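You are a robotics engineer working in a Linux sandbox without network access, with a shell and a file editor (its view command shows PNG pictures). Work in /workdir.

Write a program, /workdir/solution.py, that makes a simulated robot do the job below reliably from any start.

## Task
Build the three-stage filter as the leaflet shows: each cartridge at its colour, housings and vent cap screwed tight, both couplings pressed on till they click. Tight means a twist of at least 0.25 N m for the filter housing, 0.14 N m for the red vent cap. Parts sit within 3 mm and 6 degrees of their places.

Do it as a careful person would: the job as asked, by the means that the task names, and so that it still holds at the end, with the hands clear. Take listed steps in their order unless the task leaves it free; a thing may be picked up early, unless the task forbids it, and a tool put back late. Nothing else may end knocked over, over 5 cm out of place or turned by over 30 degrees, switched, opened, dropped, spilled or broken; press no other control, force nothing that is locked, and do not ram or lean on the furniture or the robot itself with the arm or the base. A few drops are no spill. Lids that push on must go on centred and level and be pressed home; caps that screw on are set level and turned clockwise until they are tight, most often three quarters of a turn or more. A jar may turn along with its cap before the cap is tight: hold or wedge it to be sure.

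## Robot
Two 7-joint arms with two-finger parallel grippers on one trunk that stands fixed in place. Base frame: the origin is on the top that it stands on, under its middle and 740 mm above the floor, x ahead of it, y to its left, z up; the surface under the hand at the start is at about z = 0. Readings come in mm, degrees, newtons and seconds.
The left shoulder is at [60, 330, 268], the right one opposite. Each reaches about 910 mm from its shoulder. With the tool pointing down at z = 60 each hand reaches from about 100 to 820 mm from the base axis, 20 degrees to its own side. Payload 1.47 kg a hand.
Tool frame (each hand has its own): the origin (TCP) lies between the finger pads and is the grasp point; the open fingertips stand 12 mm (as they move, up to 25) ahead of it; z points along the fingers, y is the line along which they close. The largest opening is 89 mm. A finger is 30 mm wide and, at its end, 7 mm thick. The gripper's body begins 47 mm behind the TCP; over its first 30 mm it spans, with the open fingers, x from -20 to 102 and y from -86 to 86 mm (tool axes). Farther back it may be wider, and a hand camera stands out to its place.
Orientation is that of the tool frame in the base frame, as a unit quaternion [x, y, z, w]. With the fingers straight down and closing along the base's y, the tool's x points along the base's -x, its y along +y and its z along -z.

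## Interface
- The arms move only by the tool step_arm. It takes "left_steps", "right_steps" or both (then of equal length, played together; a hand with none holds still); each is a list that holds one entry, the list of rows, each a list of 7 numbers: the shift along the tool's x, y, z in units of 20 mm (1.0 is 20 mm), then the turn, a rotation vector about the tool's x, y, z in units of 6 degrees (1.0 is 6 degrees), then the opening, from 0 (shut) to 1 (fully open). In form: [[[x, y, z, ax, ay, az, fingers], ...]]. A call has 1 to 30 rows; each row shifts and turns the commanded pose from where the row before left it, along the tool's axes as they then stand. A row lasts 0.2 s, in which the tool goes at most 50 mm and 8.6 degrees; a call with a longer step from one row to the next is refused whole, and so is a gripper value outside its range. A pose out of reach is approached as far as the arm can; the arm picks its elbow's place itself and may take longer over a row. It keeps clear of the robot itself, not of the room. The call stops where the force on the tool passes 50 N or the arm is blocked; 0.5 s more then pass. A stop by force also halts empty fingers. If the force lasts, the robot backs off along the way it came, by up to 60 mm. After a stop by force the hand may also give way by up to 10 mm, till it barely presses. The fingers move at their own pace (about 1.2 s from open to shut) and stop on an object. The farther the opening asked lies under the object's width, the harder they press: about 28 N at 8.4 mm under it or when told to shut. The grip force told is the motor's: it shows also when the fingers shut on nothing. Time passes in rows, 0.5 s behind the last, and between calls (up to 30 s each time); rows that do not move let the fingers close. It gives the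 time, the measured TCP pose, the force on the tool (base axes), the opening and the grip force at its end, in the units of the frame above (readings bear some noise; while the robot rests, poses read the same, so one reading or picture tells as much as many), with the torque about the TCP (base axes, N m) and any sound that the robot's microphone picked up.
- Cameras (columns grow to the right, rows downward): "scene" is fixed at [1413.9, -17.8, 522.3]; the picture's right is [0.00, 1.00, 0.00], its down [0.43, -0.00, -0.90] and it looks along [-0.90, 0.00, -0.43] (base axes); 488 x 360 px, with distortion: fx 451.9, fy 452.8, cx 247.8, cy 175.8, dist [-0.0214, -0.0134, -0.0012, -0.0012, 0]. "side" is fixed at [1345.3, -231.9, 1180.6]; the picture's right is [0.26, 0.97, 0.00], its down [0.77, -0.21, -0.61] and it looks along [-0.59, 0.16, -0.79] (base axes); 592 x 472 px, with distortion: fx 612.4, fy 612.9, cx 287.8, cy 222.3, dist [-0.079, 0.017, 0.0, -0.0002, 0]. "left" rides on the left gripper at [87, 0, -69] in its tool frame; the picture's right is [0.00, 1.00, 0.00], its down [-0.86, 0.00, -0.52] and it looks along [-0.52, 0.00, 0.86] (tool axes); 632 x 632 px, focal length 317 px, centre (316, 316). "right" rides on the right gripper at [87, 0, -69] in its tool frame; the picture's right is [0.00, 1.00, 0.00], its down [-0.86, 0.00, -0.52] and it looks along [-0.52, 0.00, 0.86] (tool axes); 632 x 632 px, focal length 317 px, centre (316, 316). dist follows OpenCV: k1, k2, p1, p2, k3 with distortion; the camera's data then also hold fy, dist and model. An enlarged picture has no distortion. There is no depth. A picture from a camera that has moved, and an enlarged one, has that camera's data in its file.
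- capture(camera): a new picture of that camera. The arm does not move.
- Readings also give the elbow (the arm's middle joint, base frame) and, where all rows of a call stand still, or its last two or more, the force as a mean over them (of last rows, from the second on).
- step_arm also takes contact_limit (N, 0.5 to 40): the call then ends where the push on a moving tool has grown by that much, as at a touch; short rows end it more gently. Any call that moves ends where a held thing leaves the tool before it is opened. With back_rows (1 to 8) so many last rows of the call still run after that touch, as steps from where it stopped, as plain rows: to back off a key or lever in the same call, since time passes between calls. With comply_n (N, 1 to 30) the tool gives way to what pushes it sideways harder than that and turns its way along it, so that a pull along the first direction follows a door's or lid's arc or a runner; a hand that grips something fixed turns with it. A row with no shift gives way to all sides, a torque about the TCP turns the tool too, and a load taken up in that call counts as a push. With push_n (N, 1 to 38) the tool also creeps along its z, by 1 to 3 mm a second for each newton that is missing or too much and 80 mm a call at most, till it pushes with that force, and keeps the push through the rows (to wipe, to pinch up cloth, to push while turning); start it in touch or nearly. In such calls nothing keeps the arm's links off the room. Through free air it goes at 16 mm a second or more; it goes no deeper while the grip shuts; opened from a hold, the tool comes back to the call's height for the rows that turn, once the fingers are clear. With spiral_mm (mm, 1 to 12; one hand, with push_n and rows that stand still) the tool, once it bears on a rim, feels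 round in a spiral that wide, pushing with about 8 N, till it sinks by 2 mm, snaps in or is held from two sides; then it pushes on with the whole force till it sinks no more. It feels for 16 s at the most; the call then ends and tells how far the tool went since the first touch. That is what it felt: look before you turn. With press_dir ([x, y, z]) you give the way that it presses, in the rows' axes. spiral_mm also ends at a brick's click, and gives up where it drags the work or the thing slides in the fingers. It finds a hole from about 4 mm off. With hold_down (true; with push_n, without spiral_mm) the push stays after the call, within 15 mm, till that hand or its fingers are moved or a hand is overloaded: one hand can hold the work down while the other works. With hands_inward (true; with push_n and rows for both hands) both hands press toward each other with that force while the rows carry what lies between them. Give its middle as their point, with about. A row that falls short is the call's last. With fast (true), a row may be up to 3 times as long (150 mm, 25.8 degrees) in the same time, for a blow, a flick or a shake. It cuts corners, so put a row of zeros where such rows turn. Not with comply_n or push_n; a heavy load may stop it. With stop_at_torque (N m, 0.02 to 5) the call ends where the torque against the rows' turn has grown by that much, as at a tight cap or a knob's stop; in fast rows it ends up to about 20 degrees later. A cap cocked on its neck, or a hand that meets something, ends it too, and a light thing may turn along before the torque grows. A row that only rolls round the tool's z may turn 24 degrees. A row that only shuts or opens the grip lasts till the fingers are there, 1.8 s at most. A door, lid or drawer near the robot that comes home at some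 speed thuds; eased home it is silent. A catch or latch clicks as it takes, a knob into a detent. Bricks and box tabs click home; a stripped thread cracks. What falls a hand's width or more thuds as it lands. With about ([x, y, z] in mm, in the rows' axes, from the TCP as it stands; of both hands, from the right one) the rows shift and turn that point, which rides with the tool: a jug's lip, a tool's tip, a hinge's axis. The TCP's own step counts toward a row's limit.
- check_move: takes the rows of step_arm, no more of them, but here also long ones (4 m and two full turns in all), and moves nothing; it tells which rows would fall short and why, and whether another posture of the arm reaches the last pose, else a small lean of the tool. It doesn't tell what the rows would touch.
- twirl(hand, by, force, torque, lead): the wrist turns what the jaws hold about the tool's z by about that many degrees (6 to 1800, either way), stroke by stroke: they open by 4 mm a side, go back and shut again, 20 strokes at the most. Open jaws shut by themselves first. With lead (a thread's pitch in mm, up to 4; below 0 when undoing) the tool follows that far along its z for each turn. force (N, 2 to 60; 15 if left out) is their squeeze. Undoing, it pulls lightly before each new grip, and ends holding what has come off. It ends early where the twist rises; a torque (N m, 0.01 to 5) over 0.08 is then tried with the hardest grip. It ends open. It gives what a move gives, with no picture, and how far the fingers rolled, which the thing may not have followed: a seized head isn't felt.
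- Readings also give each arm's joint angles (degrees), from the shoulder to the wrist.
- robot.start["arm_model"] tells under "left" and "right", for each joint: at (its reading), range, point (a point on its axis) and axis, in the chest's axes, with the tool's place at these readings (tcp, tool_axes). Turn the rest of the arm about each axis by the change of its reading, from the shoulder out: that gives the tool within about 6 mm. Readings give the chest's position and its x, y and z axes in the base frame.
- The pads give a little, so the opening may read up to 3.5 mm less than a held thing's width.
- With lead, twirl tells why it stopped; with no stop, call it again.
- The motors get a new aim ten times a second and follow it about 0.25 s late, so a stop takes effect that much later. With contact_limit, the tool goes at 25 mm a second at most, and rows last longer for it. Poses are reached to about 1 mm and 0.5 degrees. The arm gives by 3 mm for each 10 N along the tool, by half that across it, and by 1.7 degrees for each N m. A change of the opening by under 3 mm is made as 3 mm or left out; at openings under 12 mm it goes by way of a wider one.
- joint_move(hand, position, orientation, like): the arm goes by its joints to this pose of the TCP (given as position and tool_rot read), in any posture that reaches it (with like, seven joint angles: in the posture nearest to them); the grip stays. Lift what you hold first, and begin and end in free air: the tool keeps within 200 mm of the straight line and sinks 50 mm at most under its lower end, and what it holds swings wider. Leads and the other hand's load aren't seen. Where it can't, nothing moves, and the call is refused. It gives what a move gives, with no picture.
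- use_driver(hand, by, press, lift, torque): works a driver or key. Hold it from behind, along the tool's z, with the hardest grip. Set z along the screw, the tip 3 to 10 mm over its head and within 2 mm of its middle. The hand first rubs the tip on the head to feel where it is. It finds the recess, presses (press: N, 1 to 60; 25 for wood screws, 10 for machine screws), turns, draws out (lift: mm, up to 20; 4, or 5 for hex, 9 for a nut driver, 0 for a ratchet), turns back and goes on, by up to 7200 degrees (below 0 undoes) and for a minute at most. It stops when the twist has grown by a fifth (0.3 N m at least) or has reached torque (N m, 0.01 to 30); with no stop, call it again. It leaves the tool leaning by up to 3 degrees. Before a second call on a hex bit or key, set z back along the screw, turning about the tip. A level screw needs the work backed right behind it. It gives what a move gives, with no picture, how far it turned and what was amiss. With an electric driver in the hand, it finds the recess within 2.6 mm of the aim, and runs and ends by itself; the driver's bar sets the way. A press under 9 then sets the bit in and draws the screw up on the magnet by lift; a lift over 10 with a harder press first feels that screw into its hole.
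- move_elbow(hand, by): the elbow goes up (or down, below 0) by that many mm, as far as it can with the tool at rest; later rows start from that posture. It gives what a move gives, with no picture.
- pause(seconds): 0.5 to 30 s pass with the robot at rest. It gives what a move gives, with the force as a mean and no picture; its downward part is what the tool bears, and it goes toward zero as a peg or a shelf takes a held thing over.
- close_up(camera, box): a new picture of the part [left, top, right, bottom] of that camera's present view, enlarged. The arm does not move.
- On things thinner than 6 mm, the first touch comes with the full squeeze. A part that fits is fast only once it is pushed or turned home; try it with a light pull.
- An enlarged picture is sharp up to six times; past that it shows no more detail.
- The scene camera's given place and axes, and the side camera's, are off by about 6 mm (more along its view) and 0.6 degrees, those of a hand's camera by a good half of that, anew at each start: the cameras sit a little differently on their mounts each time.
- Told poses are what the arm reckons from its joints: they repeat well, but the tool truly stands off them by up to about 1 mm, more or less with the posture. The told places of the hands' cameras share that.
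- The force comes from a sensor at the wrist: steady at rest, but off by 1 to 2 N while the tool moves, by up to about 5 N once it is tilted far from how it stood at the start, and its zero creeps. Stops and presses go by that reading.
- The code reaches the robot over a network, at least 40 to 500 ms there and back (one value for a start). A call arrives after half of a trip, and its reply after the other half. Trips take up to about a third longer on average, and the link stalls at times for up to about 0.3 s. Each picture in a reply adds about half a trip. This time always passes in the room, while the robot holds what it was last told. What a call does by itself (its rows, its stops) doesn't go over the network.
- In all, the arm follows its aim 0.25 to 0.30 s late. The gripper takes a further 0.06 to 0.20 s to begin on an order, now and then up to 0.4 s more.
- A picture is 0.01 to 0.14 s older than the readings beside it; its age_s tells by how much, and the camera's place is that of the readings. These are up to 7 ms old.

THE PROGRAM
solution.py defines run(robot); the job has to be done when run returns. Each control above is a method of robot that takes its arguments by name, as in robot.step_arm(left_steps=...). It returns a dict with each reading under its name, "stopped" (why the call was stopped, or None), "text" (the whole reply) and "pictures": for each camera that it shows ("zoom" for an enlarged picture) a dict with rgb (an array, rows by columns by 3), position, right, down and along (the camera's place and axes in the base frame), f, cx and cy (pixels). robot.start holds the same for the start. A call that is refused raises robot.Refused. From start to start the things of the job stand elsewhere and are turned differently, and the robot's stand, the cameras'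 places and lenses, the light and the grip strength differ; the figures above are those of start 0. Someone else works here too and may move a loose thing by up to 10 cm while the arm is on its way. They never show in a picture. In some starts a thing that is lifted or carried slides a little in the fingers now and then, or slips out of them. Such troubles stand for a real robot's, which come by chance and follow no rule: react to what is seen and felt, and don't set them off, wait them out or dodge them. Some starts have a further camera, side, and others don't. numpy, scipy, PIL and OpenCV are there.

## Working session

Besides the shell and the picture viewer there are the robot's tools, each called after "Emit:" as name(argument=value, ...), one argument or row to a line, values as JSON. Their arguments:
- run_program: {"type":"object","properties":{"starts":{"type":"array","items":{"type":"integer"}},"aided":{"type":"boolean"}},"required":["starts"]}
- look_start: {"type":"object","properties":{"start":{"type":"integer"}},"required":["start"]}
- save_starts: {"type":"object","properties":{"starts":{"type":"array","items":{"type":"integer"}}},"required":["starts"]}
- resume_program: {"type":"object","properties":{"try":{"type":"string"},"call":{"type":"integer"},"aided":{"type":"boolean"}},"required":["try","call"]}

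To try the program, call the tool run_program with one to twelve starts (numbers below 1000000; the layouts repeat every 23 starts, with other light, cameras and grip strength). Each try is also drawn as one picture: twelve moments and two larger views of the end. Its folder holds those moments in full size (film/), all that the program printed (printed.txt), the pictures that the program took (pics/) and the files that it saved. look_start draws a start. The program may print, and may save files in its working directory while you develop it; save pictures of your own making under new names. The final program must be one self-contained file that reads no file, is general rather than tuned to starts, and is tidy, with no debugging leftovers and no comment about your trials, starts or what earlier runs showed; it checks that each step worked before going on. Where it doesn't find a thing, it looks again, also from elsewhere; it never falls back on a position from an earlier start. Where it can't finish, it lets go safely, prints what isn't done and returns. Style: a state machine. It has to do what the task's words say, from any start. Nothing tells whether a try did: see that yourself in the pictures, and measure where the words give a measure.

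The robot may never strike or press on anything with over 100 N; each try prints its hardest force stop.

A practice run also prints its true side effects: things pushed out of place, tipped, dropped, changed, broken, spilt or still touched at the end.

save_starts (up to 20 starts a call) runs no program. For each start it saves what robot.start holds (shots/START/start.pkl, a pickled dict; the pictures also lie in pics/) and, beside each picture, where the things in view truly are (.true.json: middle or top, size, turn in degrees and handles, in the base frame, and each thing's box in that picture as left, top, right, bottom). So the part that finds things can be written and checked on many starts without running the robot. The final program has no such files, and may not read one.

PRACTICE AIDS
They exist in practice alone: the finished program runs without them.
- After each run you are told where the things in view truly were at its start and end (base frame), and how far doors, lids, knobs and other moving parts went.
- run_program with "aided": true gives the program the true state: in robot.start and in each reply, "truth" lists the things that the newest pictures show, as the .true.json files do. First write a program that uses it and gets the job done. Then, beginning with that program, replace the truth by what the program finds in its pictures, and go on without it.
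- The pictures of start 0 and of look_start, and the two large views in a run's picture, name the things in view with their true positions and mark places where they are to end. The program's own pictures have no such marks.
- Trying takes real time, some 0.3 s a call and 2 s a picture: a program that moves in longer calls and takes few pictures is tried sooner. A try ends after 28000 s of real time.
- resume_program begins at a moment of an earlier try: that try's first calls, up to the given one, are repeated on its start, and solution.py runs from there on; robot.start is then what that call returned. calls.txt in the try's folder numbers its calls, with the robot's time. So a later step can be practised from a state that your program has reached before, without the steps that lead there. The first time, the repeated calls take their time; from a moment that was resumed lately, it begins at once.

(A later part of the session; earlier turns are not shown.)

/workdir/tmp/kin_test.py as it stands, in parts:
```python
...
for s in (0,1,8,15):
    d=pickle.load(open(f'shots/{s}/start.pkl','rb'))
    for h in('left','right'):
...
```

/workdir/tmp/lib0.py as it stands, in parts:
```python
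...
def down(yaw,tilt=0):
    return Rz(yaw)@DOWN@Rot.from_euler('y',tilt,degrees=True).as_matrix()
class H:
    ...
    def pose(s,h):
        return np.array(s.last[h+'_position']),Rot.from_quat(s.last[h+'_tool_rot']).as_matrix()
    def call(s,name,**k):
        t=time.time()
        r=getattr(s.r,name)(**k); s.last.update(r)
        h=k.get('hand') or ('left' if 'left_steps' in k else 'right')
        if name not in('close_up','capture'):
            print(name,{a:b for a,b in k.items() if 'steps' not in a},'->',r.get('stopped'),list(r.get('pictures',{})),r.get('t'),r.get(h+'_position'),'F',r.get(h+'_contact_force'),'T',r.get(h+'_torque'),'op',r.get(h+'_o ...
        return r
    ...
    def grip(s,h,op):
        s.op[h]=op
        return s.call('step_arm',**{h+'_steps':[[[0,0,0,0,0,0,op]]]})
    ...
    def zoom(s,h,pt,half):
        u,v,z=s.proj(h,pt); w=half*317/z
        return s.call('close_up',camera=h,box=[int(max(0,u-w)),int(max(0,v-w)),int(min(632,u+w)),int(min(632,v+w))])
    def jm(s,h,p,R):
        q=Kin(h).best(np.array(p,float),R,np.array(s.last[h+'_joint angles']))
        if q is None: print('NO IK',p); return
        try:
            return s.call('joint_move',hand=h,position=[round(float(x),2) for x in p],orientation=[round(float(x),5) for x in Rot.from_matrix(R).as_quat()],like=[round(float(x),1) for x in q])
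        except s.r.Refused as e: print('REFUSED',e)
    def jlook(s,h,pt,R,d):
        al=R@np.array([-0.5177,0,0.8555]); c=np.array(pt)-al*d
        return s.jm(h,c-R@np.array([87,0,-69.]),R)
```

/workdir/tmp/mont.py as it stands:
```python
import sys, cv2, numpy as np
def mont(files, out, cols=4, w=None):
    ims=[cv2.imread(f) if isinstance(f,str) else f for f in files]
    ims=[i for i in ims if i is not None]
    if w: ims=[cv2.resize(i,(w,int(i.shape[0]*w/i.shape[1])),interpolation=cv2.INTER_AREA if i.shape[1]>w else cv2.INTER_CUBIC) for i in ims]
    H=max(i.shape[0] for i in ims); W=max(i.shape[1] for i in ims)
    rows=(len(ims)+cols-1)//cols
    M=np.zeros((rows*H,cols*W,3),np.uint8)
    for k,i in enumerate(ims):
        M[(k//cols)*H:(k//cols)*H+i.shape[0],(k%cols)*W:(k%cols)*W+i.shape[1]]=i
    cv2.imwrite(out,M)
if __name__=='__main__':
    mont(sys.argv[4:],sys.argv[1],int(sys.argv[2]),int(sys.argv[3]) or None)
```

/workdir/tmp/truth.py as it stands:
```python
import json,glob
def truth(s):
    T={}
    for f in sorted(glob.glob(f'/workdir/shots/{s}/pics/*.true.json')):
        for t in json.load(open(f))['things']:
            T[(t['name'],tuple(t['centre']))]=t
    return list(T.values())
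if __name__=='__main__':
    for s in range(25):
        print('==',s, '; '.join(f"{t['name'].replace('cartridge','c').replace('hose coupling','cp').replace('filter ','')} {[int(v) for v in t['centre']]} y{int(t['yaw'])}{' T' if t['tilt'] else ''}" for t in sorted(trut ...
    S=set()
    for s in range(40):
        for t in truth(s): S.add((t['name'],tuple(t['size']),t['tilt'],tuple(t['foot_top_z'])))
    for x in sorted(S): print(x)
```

View /workdir/tmp/m1.png

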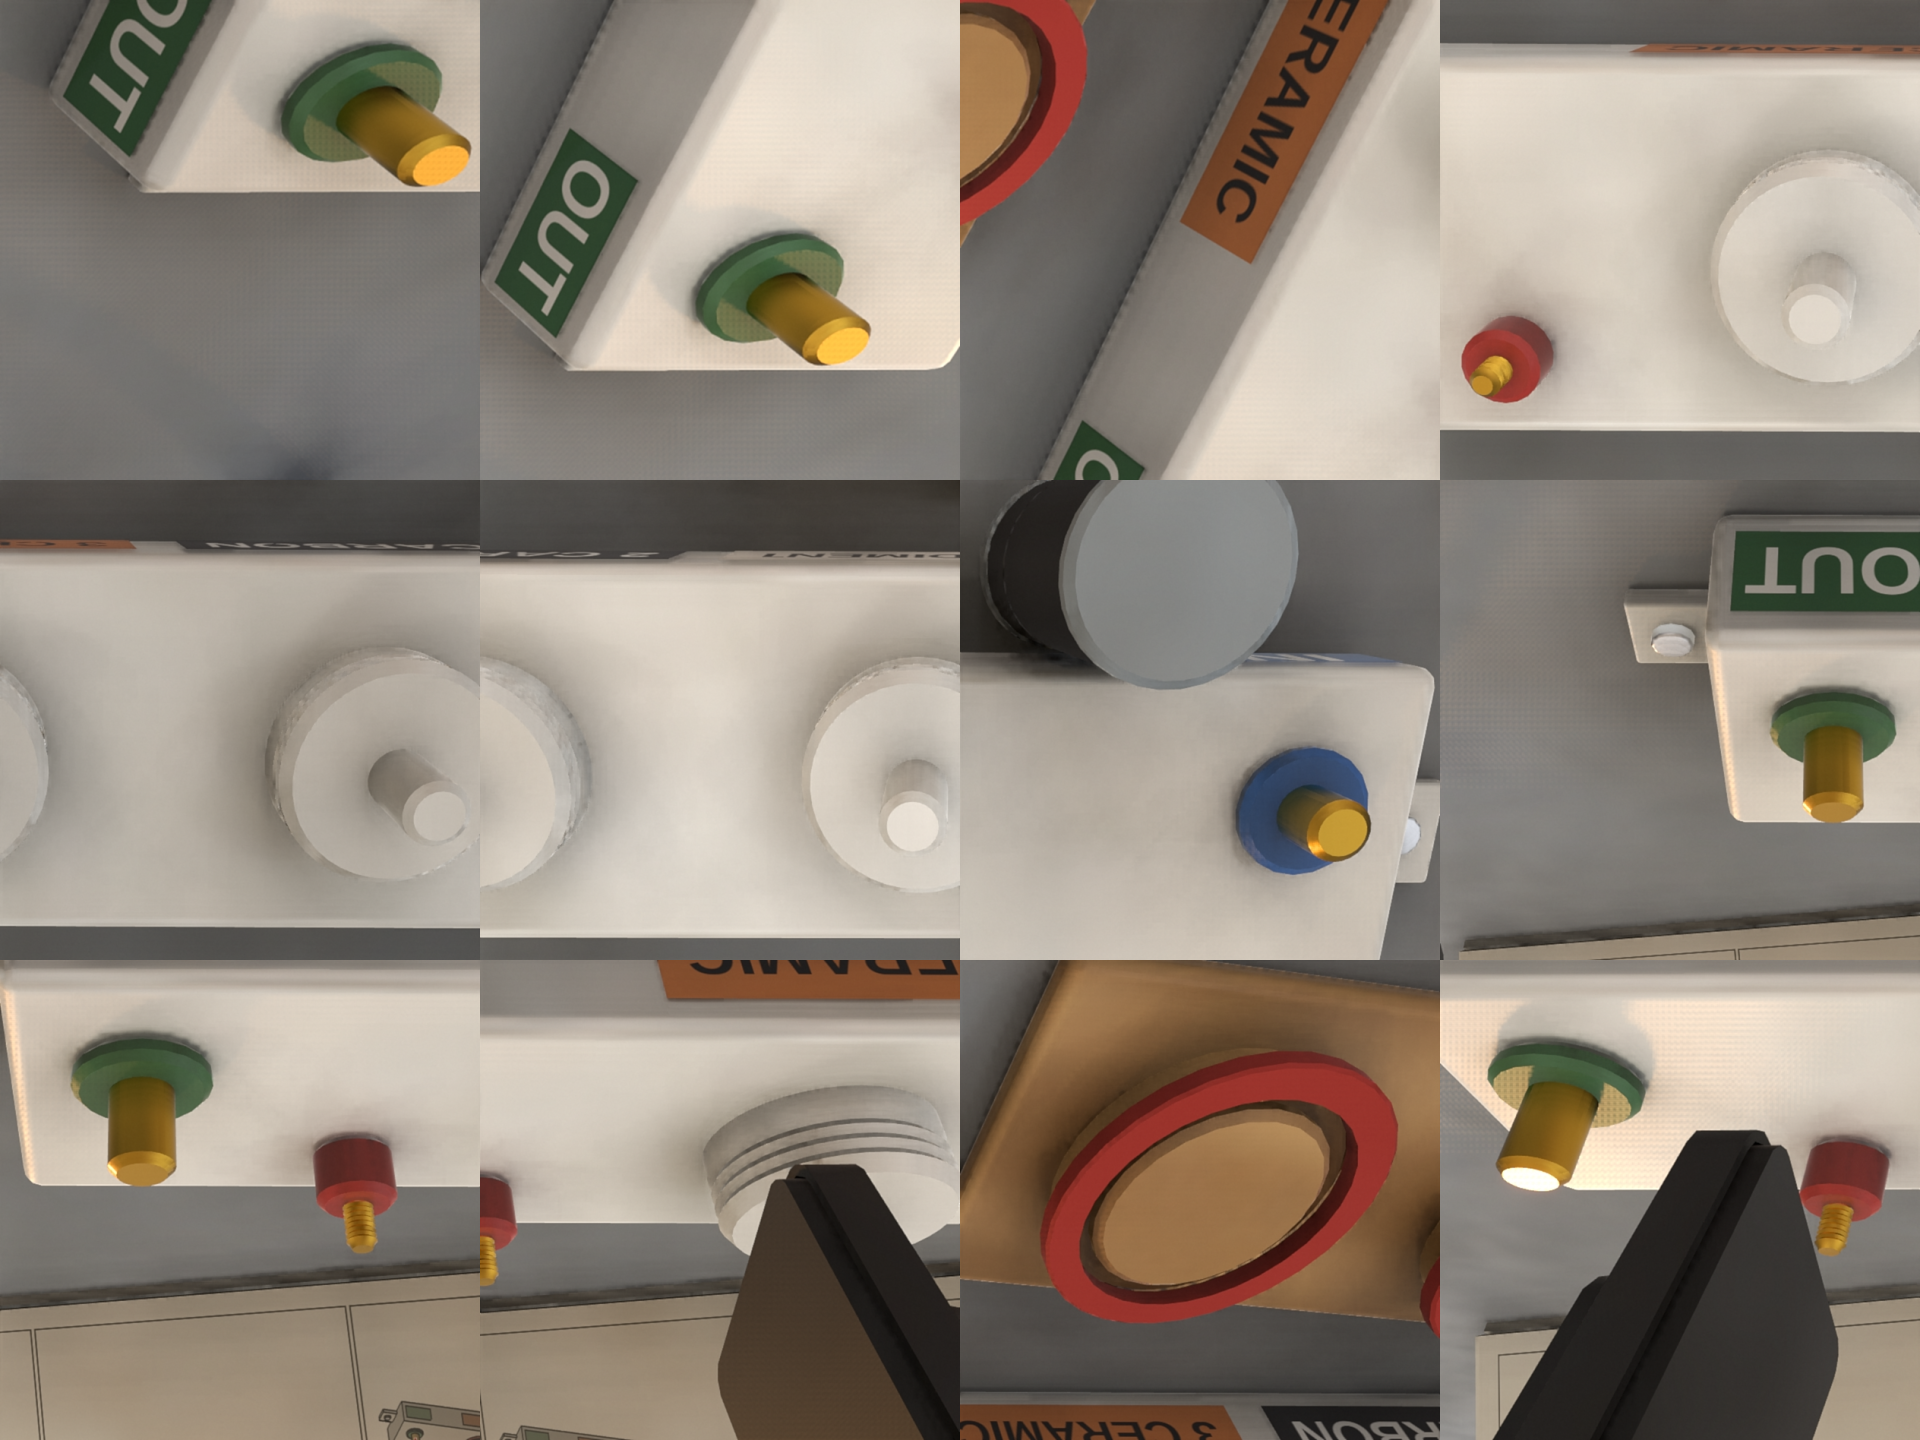

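View /workdir/tmp/m2.png

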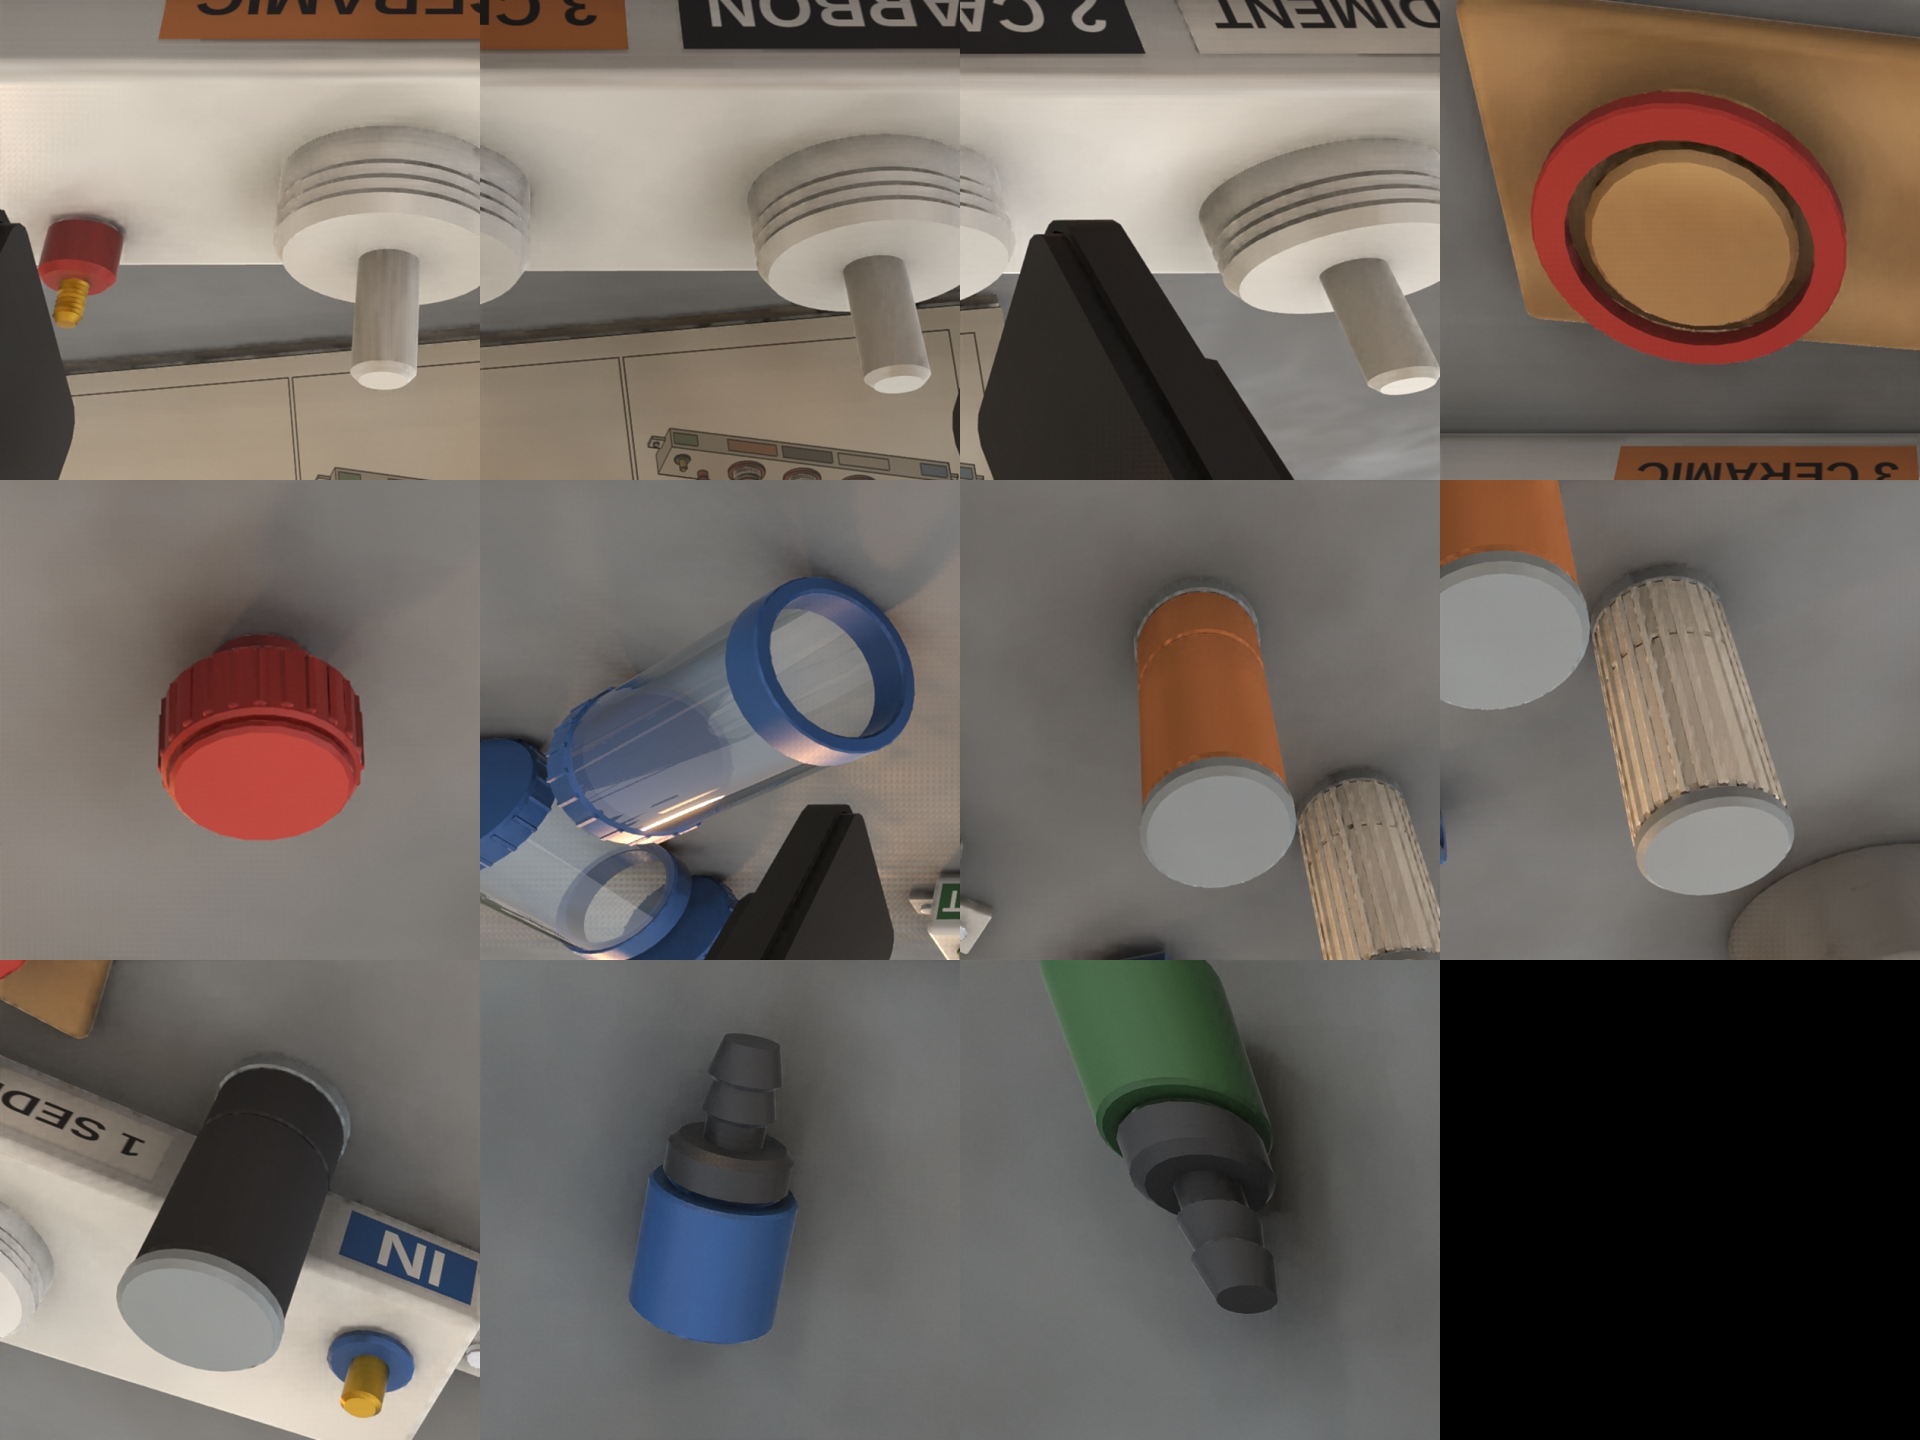

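```bash
cd /workdir; python3 tmp/mont.py tmp/m1.png 6 330 $(for i in $(seq 0 23); do if [ $i = 2 -o $i = 17 -o $i = 15 ]; then echo shots/$i/pics/000_left.png; else echo shots/$i/pics/000_right.png; fi; done)
python3 tmp/mont.py tmp/m2.png 4 490 $(for i in 1 2 5 8 11 14 15 17 19 20 30 31; do echo shots/$i/pics/000_side.png; done)
python3 - <<'EOF'
import sys; sys.path.insert(0,'tmp')
from truth import *
import numpy as np
for s in range(23):
    o=[]
    for t in truth(s):
        if 'housing' in t['name']:
            c=np.array(t['centre'][:2]); 
            d=[np.linalg.norm(c-[60,y]) for y in (330,-330)]
            k=int(np.argmin(d)); v=c-[60,(330,-330)[k]]
            o.append(f"{'LR'[k]}{d[k]:.0f} rel{(t['yaw']-np.degrees(np.arctan2(v[1],v[0]))+180)%360-180:.0f}")
    print(s,o)
EOF
```

```text
0 ['L842 rel-57', 'R848 rel-94', 'R699 rel31']
1 ['L844 rel105', 'R707 rel-101', 'R637 rel76']
2 ['R221 rel-133', 'R333 rel-119', 'L301 rel-144']
3 ['L854 rel102', 'R809 rel10', 'R805 rel-132']
4 ['L762 rel77', 'R789 rel-175', 'R794 rel67']
5 ['L786 rel-151', 'R793 rel93', 'R727 rel-89']
6 ['L795 rel146', 'R810 rel-50', 'R703 rel43']
7 ['L709 rel-63', 'R688 rel81', 'R662 rel2']
8 ['R545 rel68', 'R496 rel-52', 'R406 rel-95']
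9 ['L835 rel24', 'R691 rel-109', 'R697 rel162']
10 ['R801 rel32', 'R782 rel-66', 'R704 rel-146']
11 ['R875 rel94', 'R756 rel110', 'R758 rel-39']
12 ['L784 rel-120', 'R817 rel-78', 'R695 rel-105']
13 ['L752 rel-85', 'R756 rel61', 'R635 rel97']
14 ['R641 rel-173', 'R581 rel-116', 'R418 rel55']
15 ['R254 rel160', 'L239 rel11', 'L235 rel59']
16 ['R795 rel166', 'R752 rel108', 'R587 rel104']
17 ['L334 rel-83', 'L155 rel177', 'L250 rel151']
18 ['L723 rel179', 'L765 rel40', 'R768 rel163']
19 ['R621 rel99', 'R527 rel-88', 'R383 rel-82']
20 ['L831 rel21', 'R813 rel41', 'R669 rel-31']
21 ['R793 rel109', 'R848 rel171', 'R681 rel-178']
22 ['R826 rel22', 'R801 rel-29', 'R566 rel168']
```

View /workdir/tmp/m1.png

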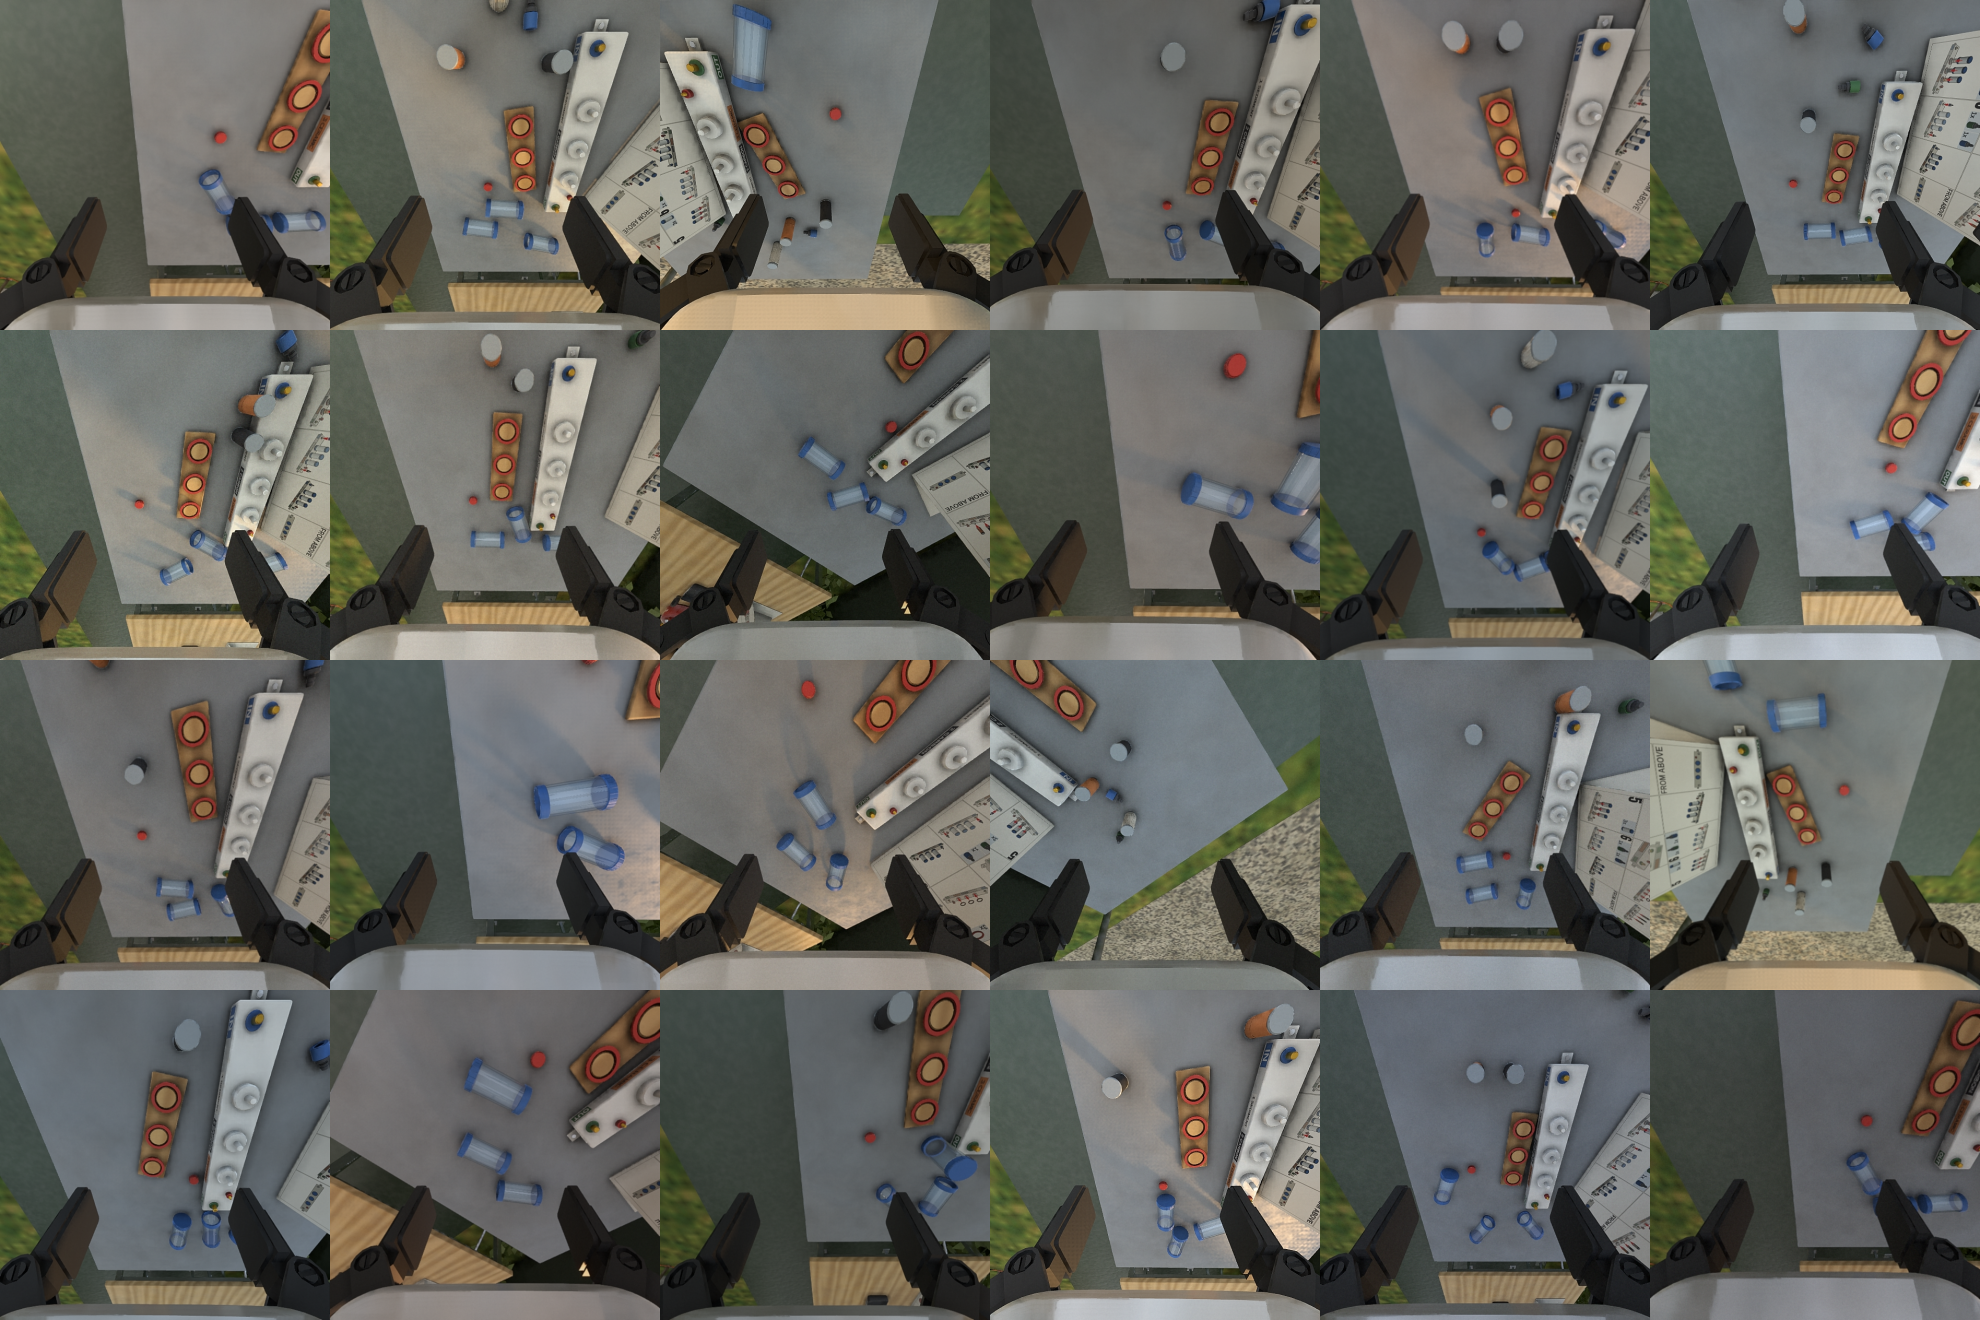

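View /workdir/tmp/m2.png

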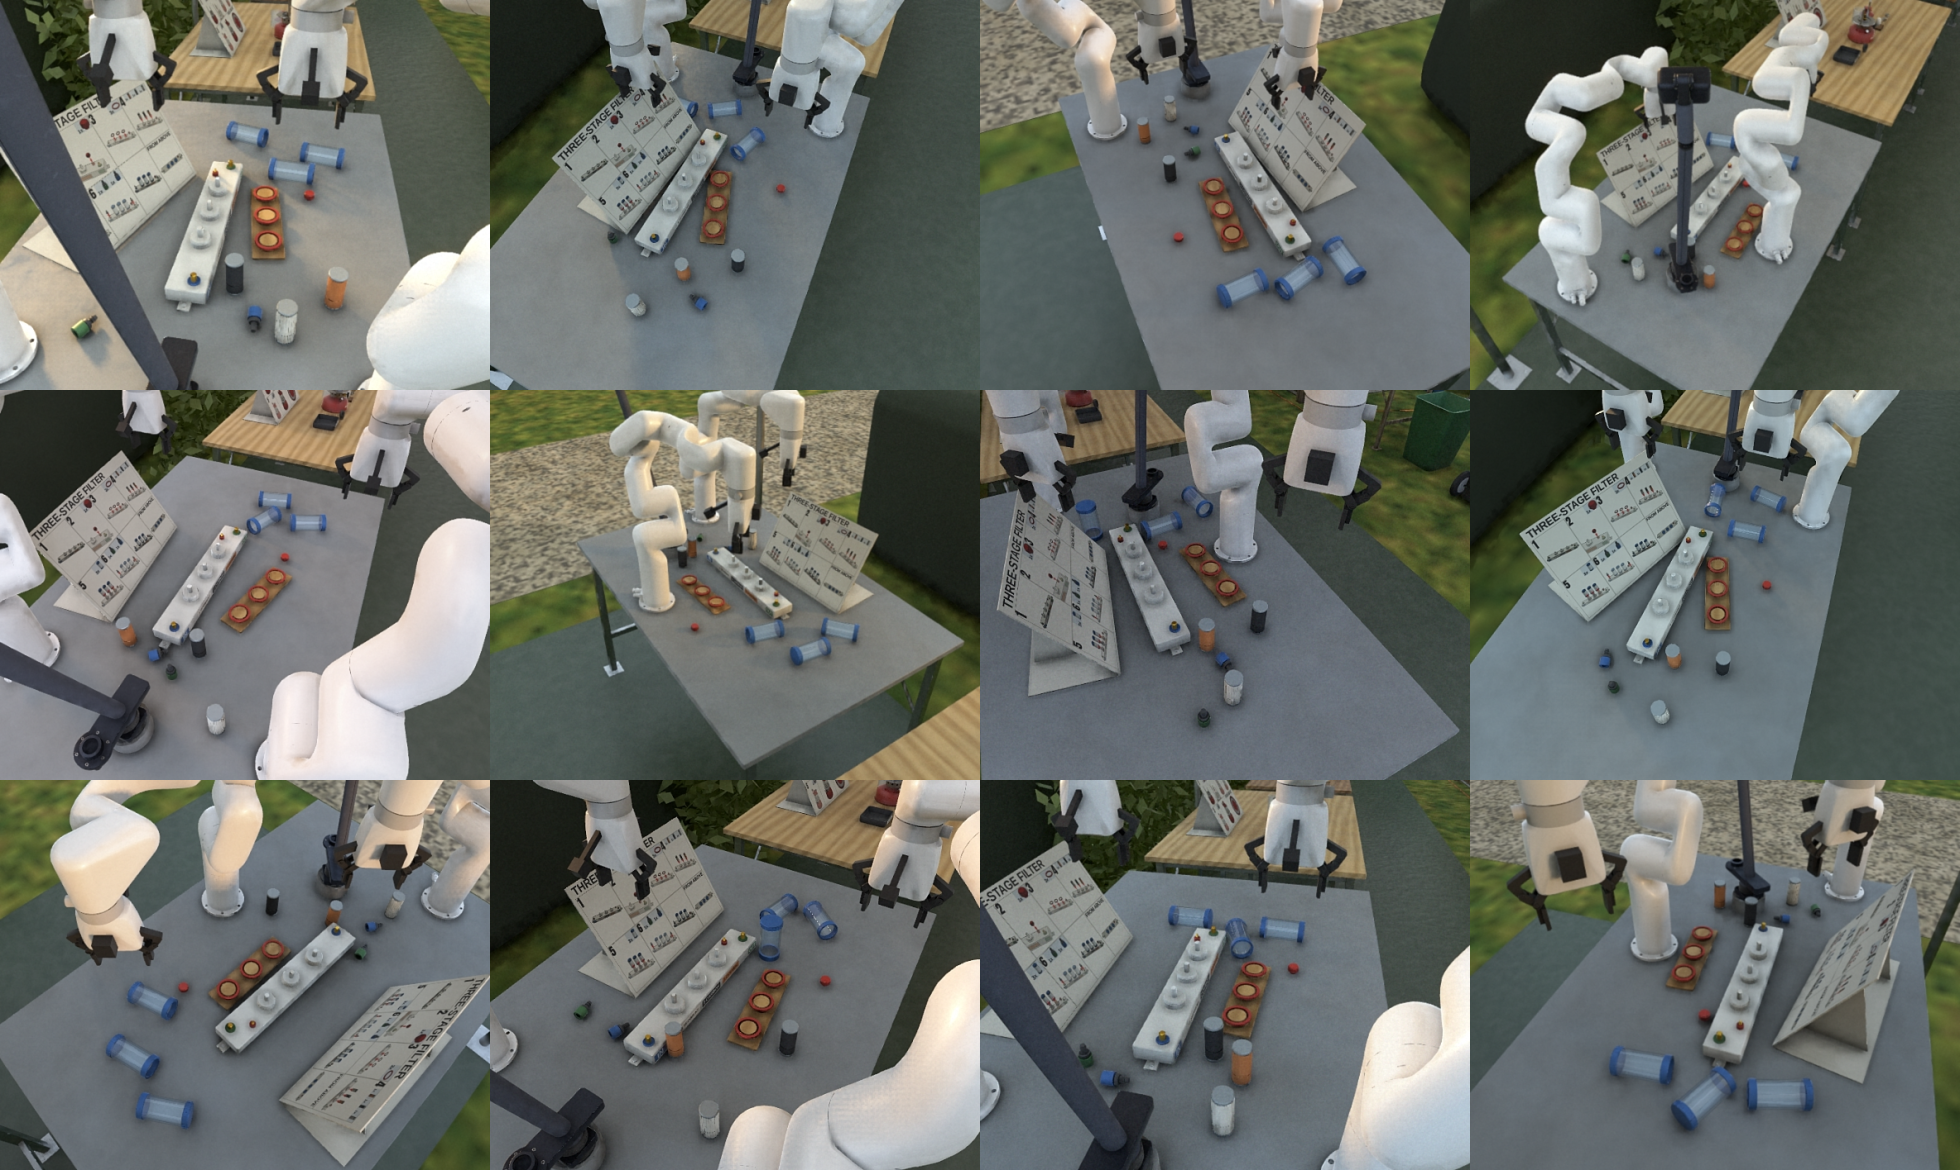

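```bash
cd /workdir; cat > tmp/tri.py <<'EOF'
import numpy as np, json, cv2, glob
np.set_printoptions(precision=1,suppress=True,linewidth=160)
def load(f):
    j=json.load(open(f[:-4]+'.json')); j['rgb']=cv2.imread(f)[...,::-1].copy(); return j
def ray(j,u,v):
    d=np.array(j['right'])*(u-j['cx'])/j['f']+np.array(j['down'])*(v-j['cy'])/j.get('fy',j['f'])+np.array(j['along'])
    return np.array(j['position']),d/np.linalg.norm(d)
def tri(rays):
    A=sum(np.eye(3)-np.outer(d,d) for c,d in rays); b=sum((np.eye(3)-np.outer(d,d))@c for c,d in rays)
    p=np.linalg.solve(A,b); return p,[round(float(np.linalg.norm(np.cross(p-c,d))),1) for c,d in rays]
if __name__=='__main__':
    D='runs/006_start0/pics/'
    F={'green':{3:(440,163),4:(360,344),18:(393,331),19:(143,213),24:(91,218)},'vent':{9:(42,385),19:(363,286),24:(392,288),25:(68,321)},'p3':{9:(373,319),25:(384,380)},'p2':{10:(438,336),27:(418,384)},'p1':{13:(432,346),28:(447,386)},'blue':{14:(382,351),42:(361,447)}}
    for k,o in F.items():
        rs=[]
        for i,(u,v) in o.items():
            j=load(D+f'{i:03d}_zoom.png'); s=j['rgb'].shape[1]/480; rs.append(ray(j,u*s,v*s))
        print(k,*tri(rs))
    print(open(D+'019_zoom.json').read(),open(D+'017_right.json').read(), load(D+'019_zoom.png')['rgb'].shape)
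EOF
python3 tmp/tri.py
```

```text
green [697.6  25.6  56.4] [1.0, 1.4, 0.5, 0.4, 2.4]
vent [654.6  61.9  54.3] [0.4, 0.4, 0.4, 0.2]
p3 [587.7  41.4  74.2] [0.2, 0.2]
p2 [498.5  41.5  74.1] [0.1, 0.1]
p1 [408.1  42.1  73.7] [0.6, 0.6]
blue [297.3  30.1  53.6] [0.4, 0.4]
{"position": [699.2, -169.2, 151.4], "right": [-1.0, -0.0034, -0.0008], "down": [-0.0028, 0.6276, 0.7785], "along": [-0.0021, 0.7785, -0.6276], "f": 1643.8, "cx": 181.3, "cy": -98.4, "age_s": 0.043} {"position": [699.4, -169.6, 151.2], "right": [-1.0, -0.0031, -0.0004], "down": [-0.0023, 0.6274, 0.7787], "along": [-0.0021, 0.7787, -0.6274], "f": 317.3, "cx": 316.0, "cy": 316.0, "age_s": 0.039} (632, 632, 3)
```

```bash
cd /workdir; cat > tmp/cols.py <<'EOF'
import sys; sys.path.insert(0,'tmp')
from truth import *
import numpy as np, pickle, cv2
pts=[];cols=[]
for s in range(40):
    d=pickle.load(open(f'shots/{s}/start.pkl','rb'))
    for h in('left','right'):
        im=d['pictures'][h]['rgb'].astype(np.float32)
        L=np.log(cv2.GaussianBlur(im,(0,0),0.8)+8); u=L[...,0]-L[...,1]; v=L[...,2]-L[...,1]
        m=(np.hypot(u,v)<0.2)&(L[...,1]>np.log(60)); m[370:]=0
        u=u-np.median(u[m]); v=v-np.median(v[m])
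        T=json.load(open(f'shots/{s}/pics/000_{h}.true.json'))['things']
        for t in T:
            if 'leaflet' in t['name']: continue
            x0,y0,x1,y1=[max(0,b) for b in t['box']]
            if x1<=x0 or y1<=y0: continue
            P=np.c_[u[y0:y1,x0:x1].ravel(),v[y0:y1,x0:x1].ravel()]; C=im[y0:y1,x0:x1].reshape(-1,3)
            k=np.random.permutation(len(P))[:2500]; pts.append(P[k]); cols.append(C[k])
P=np.concatenate(pts);C=np.concatenate(cols)
M=np.full((1000,1000,3),255,np.uint8)
x=np.clip((P[:,0]*300+400).astype(int),0,999);y=np.clip((500-P[:,1]*300).astype(int),0,999)
M[y,x]=C[:,::-1]
for g in np.arange(-1.5,2.01,.25):
    cv2.line(M,(int(400+g*300),0),(int(400+g*300),999),(200,200,200),1);cv2.line(M,(0,int(500-g*300)),(999,int(500-g*300)),(200,200,200),1)
    cv2.putText(M,f'{g:.2f}',(int(400+g*300),12),0,.4,(0,0,0));cv2.putText(M,f'{g:.2f}',(0,int(500-g*300)),0,.4,(0,0,0))
cv2.imwrite('tmp/m1.png',M)
EOF
python3 tmp/cols.py
```

```text
Traceback (most recent call last):
  File "/workdir/tmp/cols.py", line 15, in <module>
    x0,y0,x1,y1=[max(0,b) for b in t['box']]
                                   ~^^^^^^^
KeyError: 'box'
```

View /workdir/tmp/m1.png

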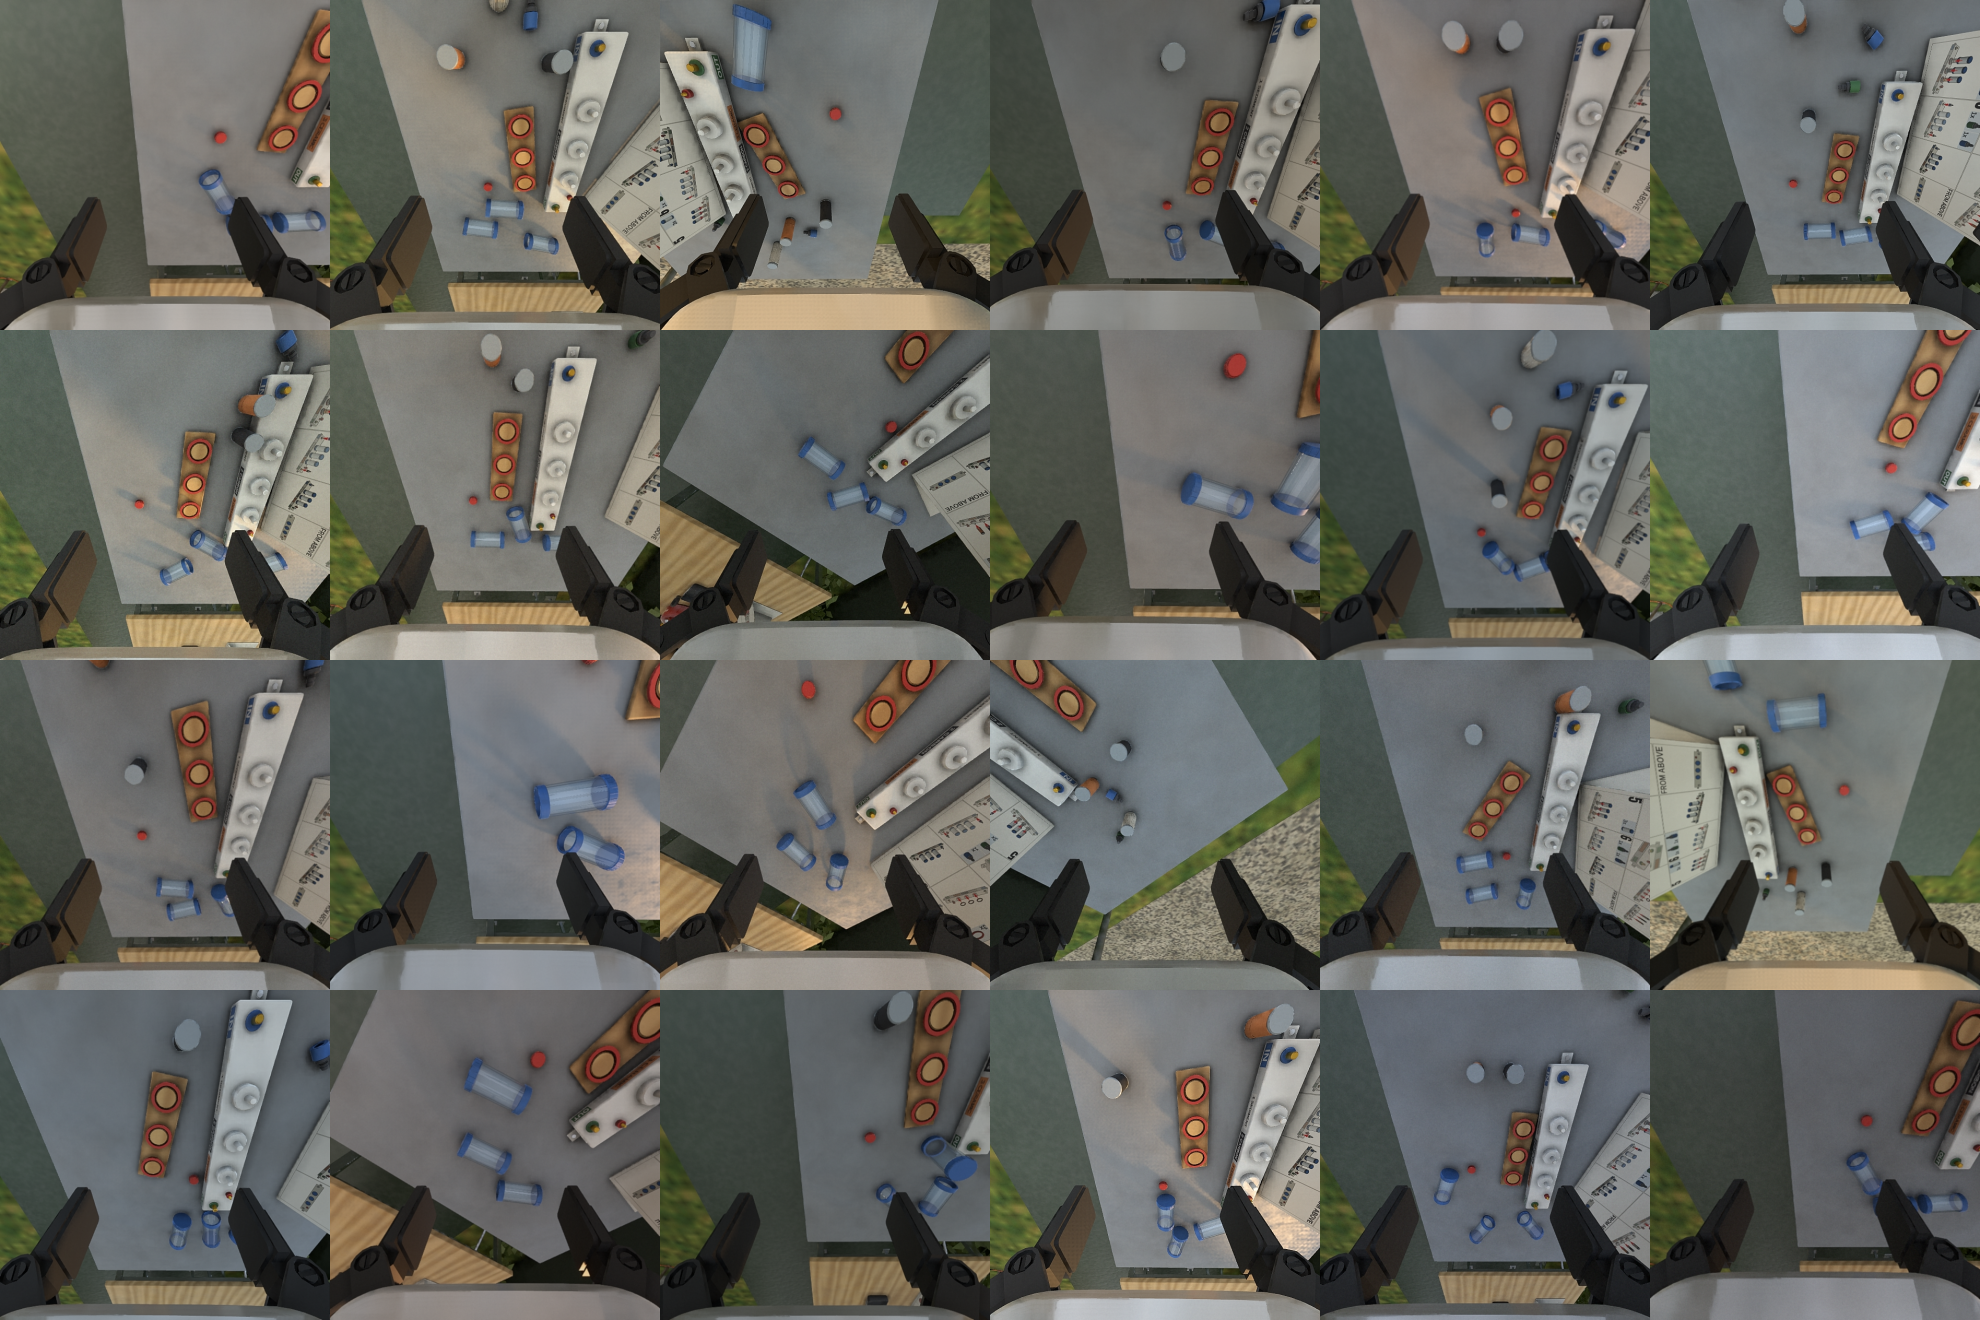

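```bash
cd /workdir; sed -i "s/if 'leaflet' in t\['name'\]: continue/if 'leaflet' in t['name'] or 'box' not in t: continue/" tmp/cols.py; sed -i 's#tmp/m1.png#tmp/c1.png#' tmp/cols.py; python3 tmp/cols.py
```

```text
(no output)
```

View /workdir/tmp/c1.png

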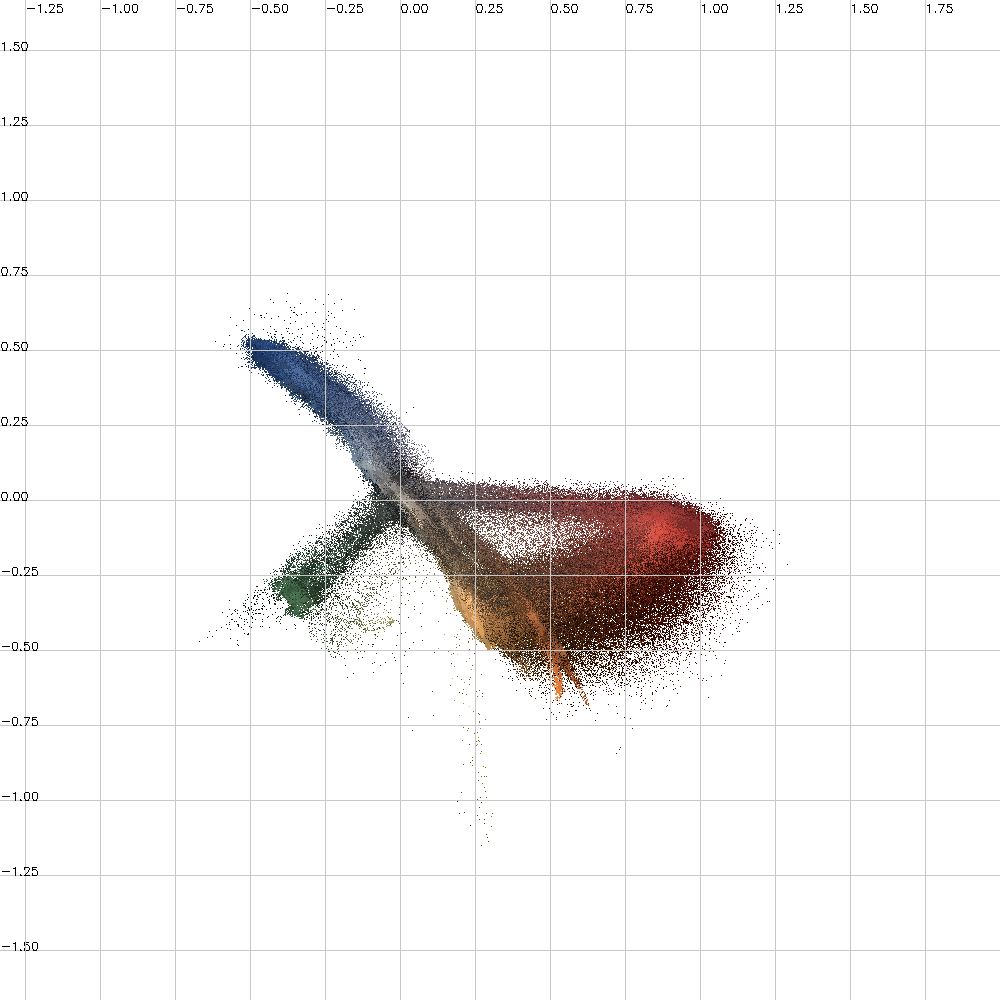

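```bash
cd /workdir; (sed '/__main__/,$d' tmp/kin.py; cat tmp/lib0.py) > solution.py; cat >> solution.py <<'EOF'
def run(robot):
    a=H(robot)
    a.jm('left',[250,450,400],down(100))
    G=[697.6,26,48];V=[654.6,62,46];B=[297.3,30,46]
    for yaw,t in((90,0),(0,0),(-90,0),(180,0),(45,-10),(135,10)):
        for pt in ([676,44,46],B):
            R=down(yaw,t)
            if a.jm('right',np.array(pt)+[0,0,130]+R[:,0]*-10-(0 if pt is B else np.array([30,30,0])),R):
                a.call('pause',seconds=0.6)
                a.zoom('right',pt,48 if pt is not B else 30)
    a.jm('right',[500,-300,300],down(180))
    # left gripper seen by the right camera
    a.jm('left',[400,60,330],down(90))
    for op in (1,.64,.28):
        a.grip('left',op)
        a.jlook('right',[400,60,370],down(90,-59),300)
        a.call('capture',camera='right'); a.zoom('right',[400,60,370],120)
        print('POSE',a.pose('left'))
    a.jm('left',[400,60,330],down(180))
    for op in (.28,1):
        a.grip('left',op)
        a.call('capture',camera='right'); a.zoom('right',[400,60,370],120); a.zoom('right',[400,60,335],40)
        print('POSE',a.pose('left'))
    a.jm('left',[350,450,400],down(100))
    a.jlook('right',[0,0,80],down(180,-30),350); a.call('capture',camera='right')
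    a.jm('right',[400,-300,300],down(180))
    a.jlook('right',[0,0,80],down(110,-20),400); a.call('capture',camera='right')
EOF
```

```text
(no output)
```

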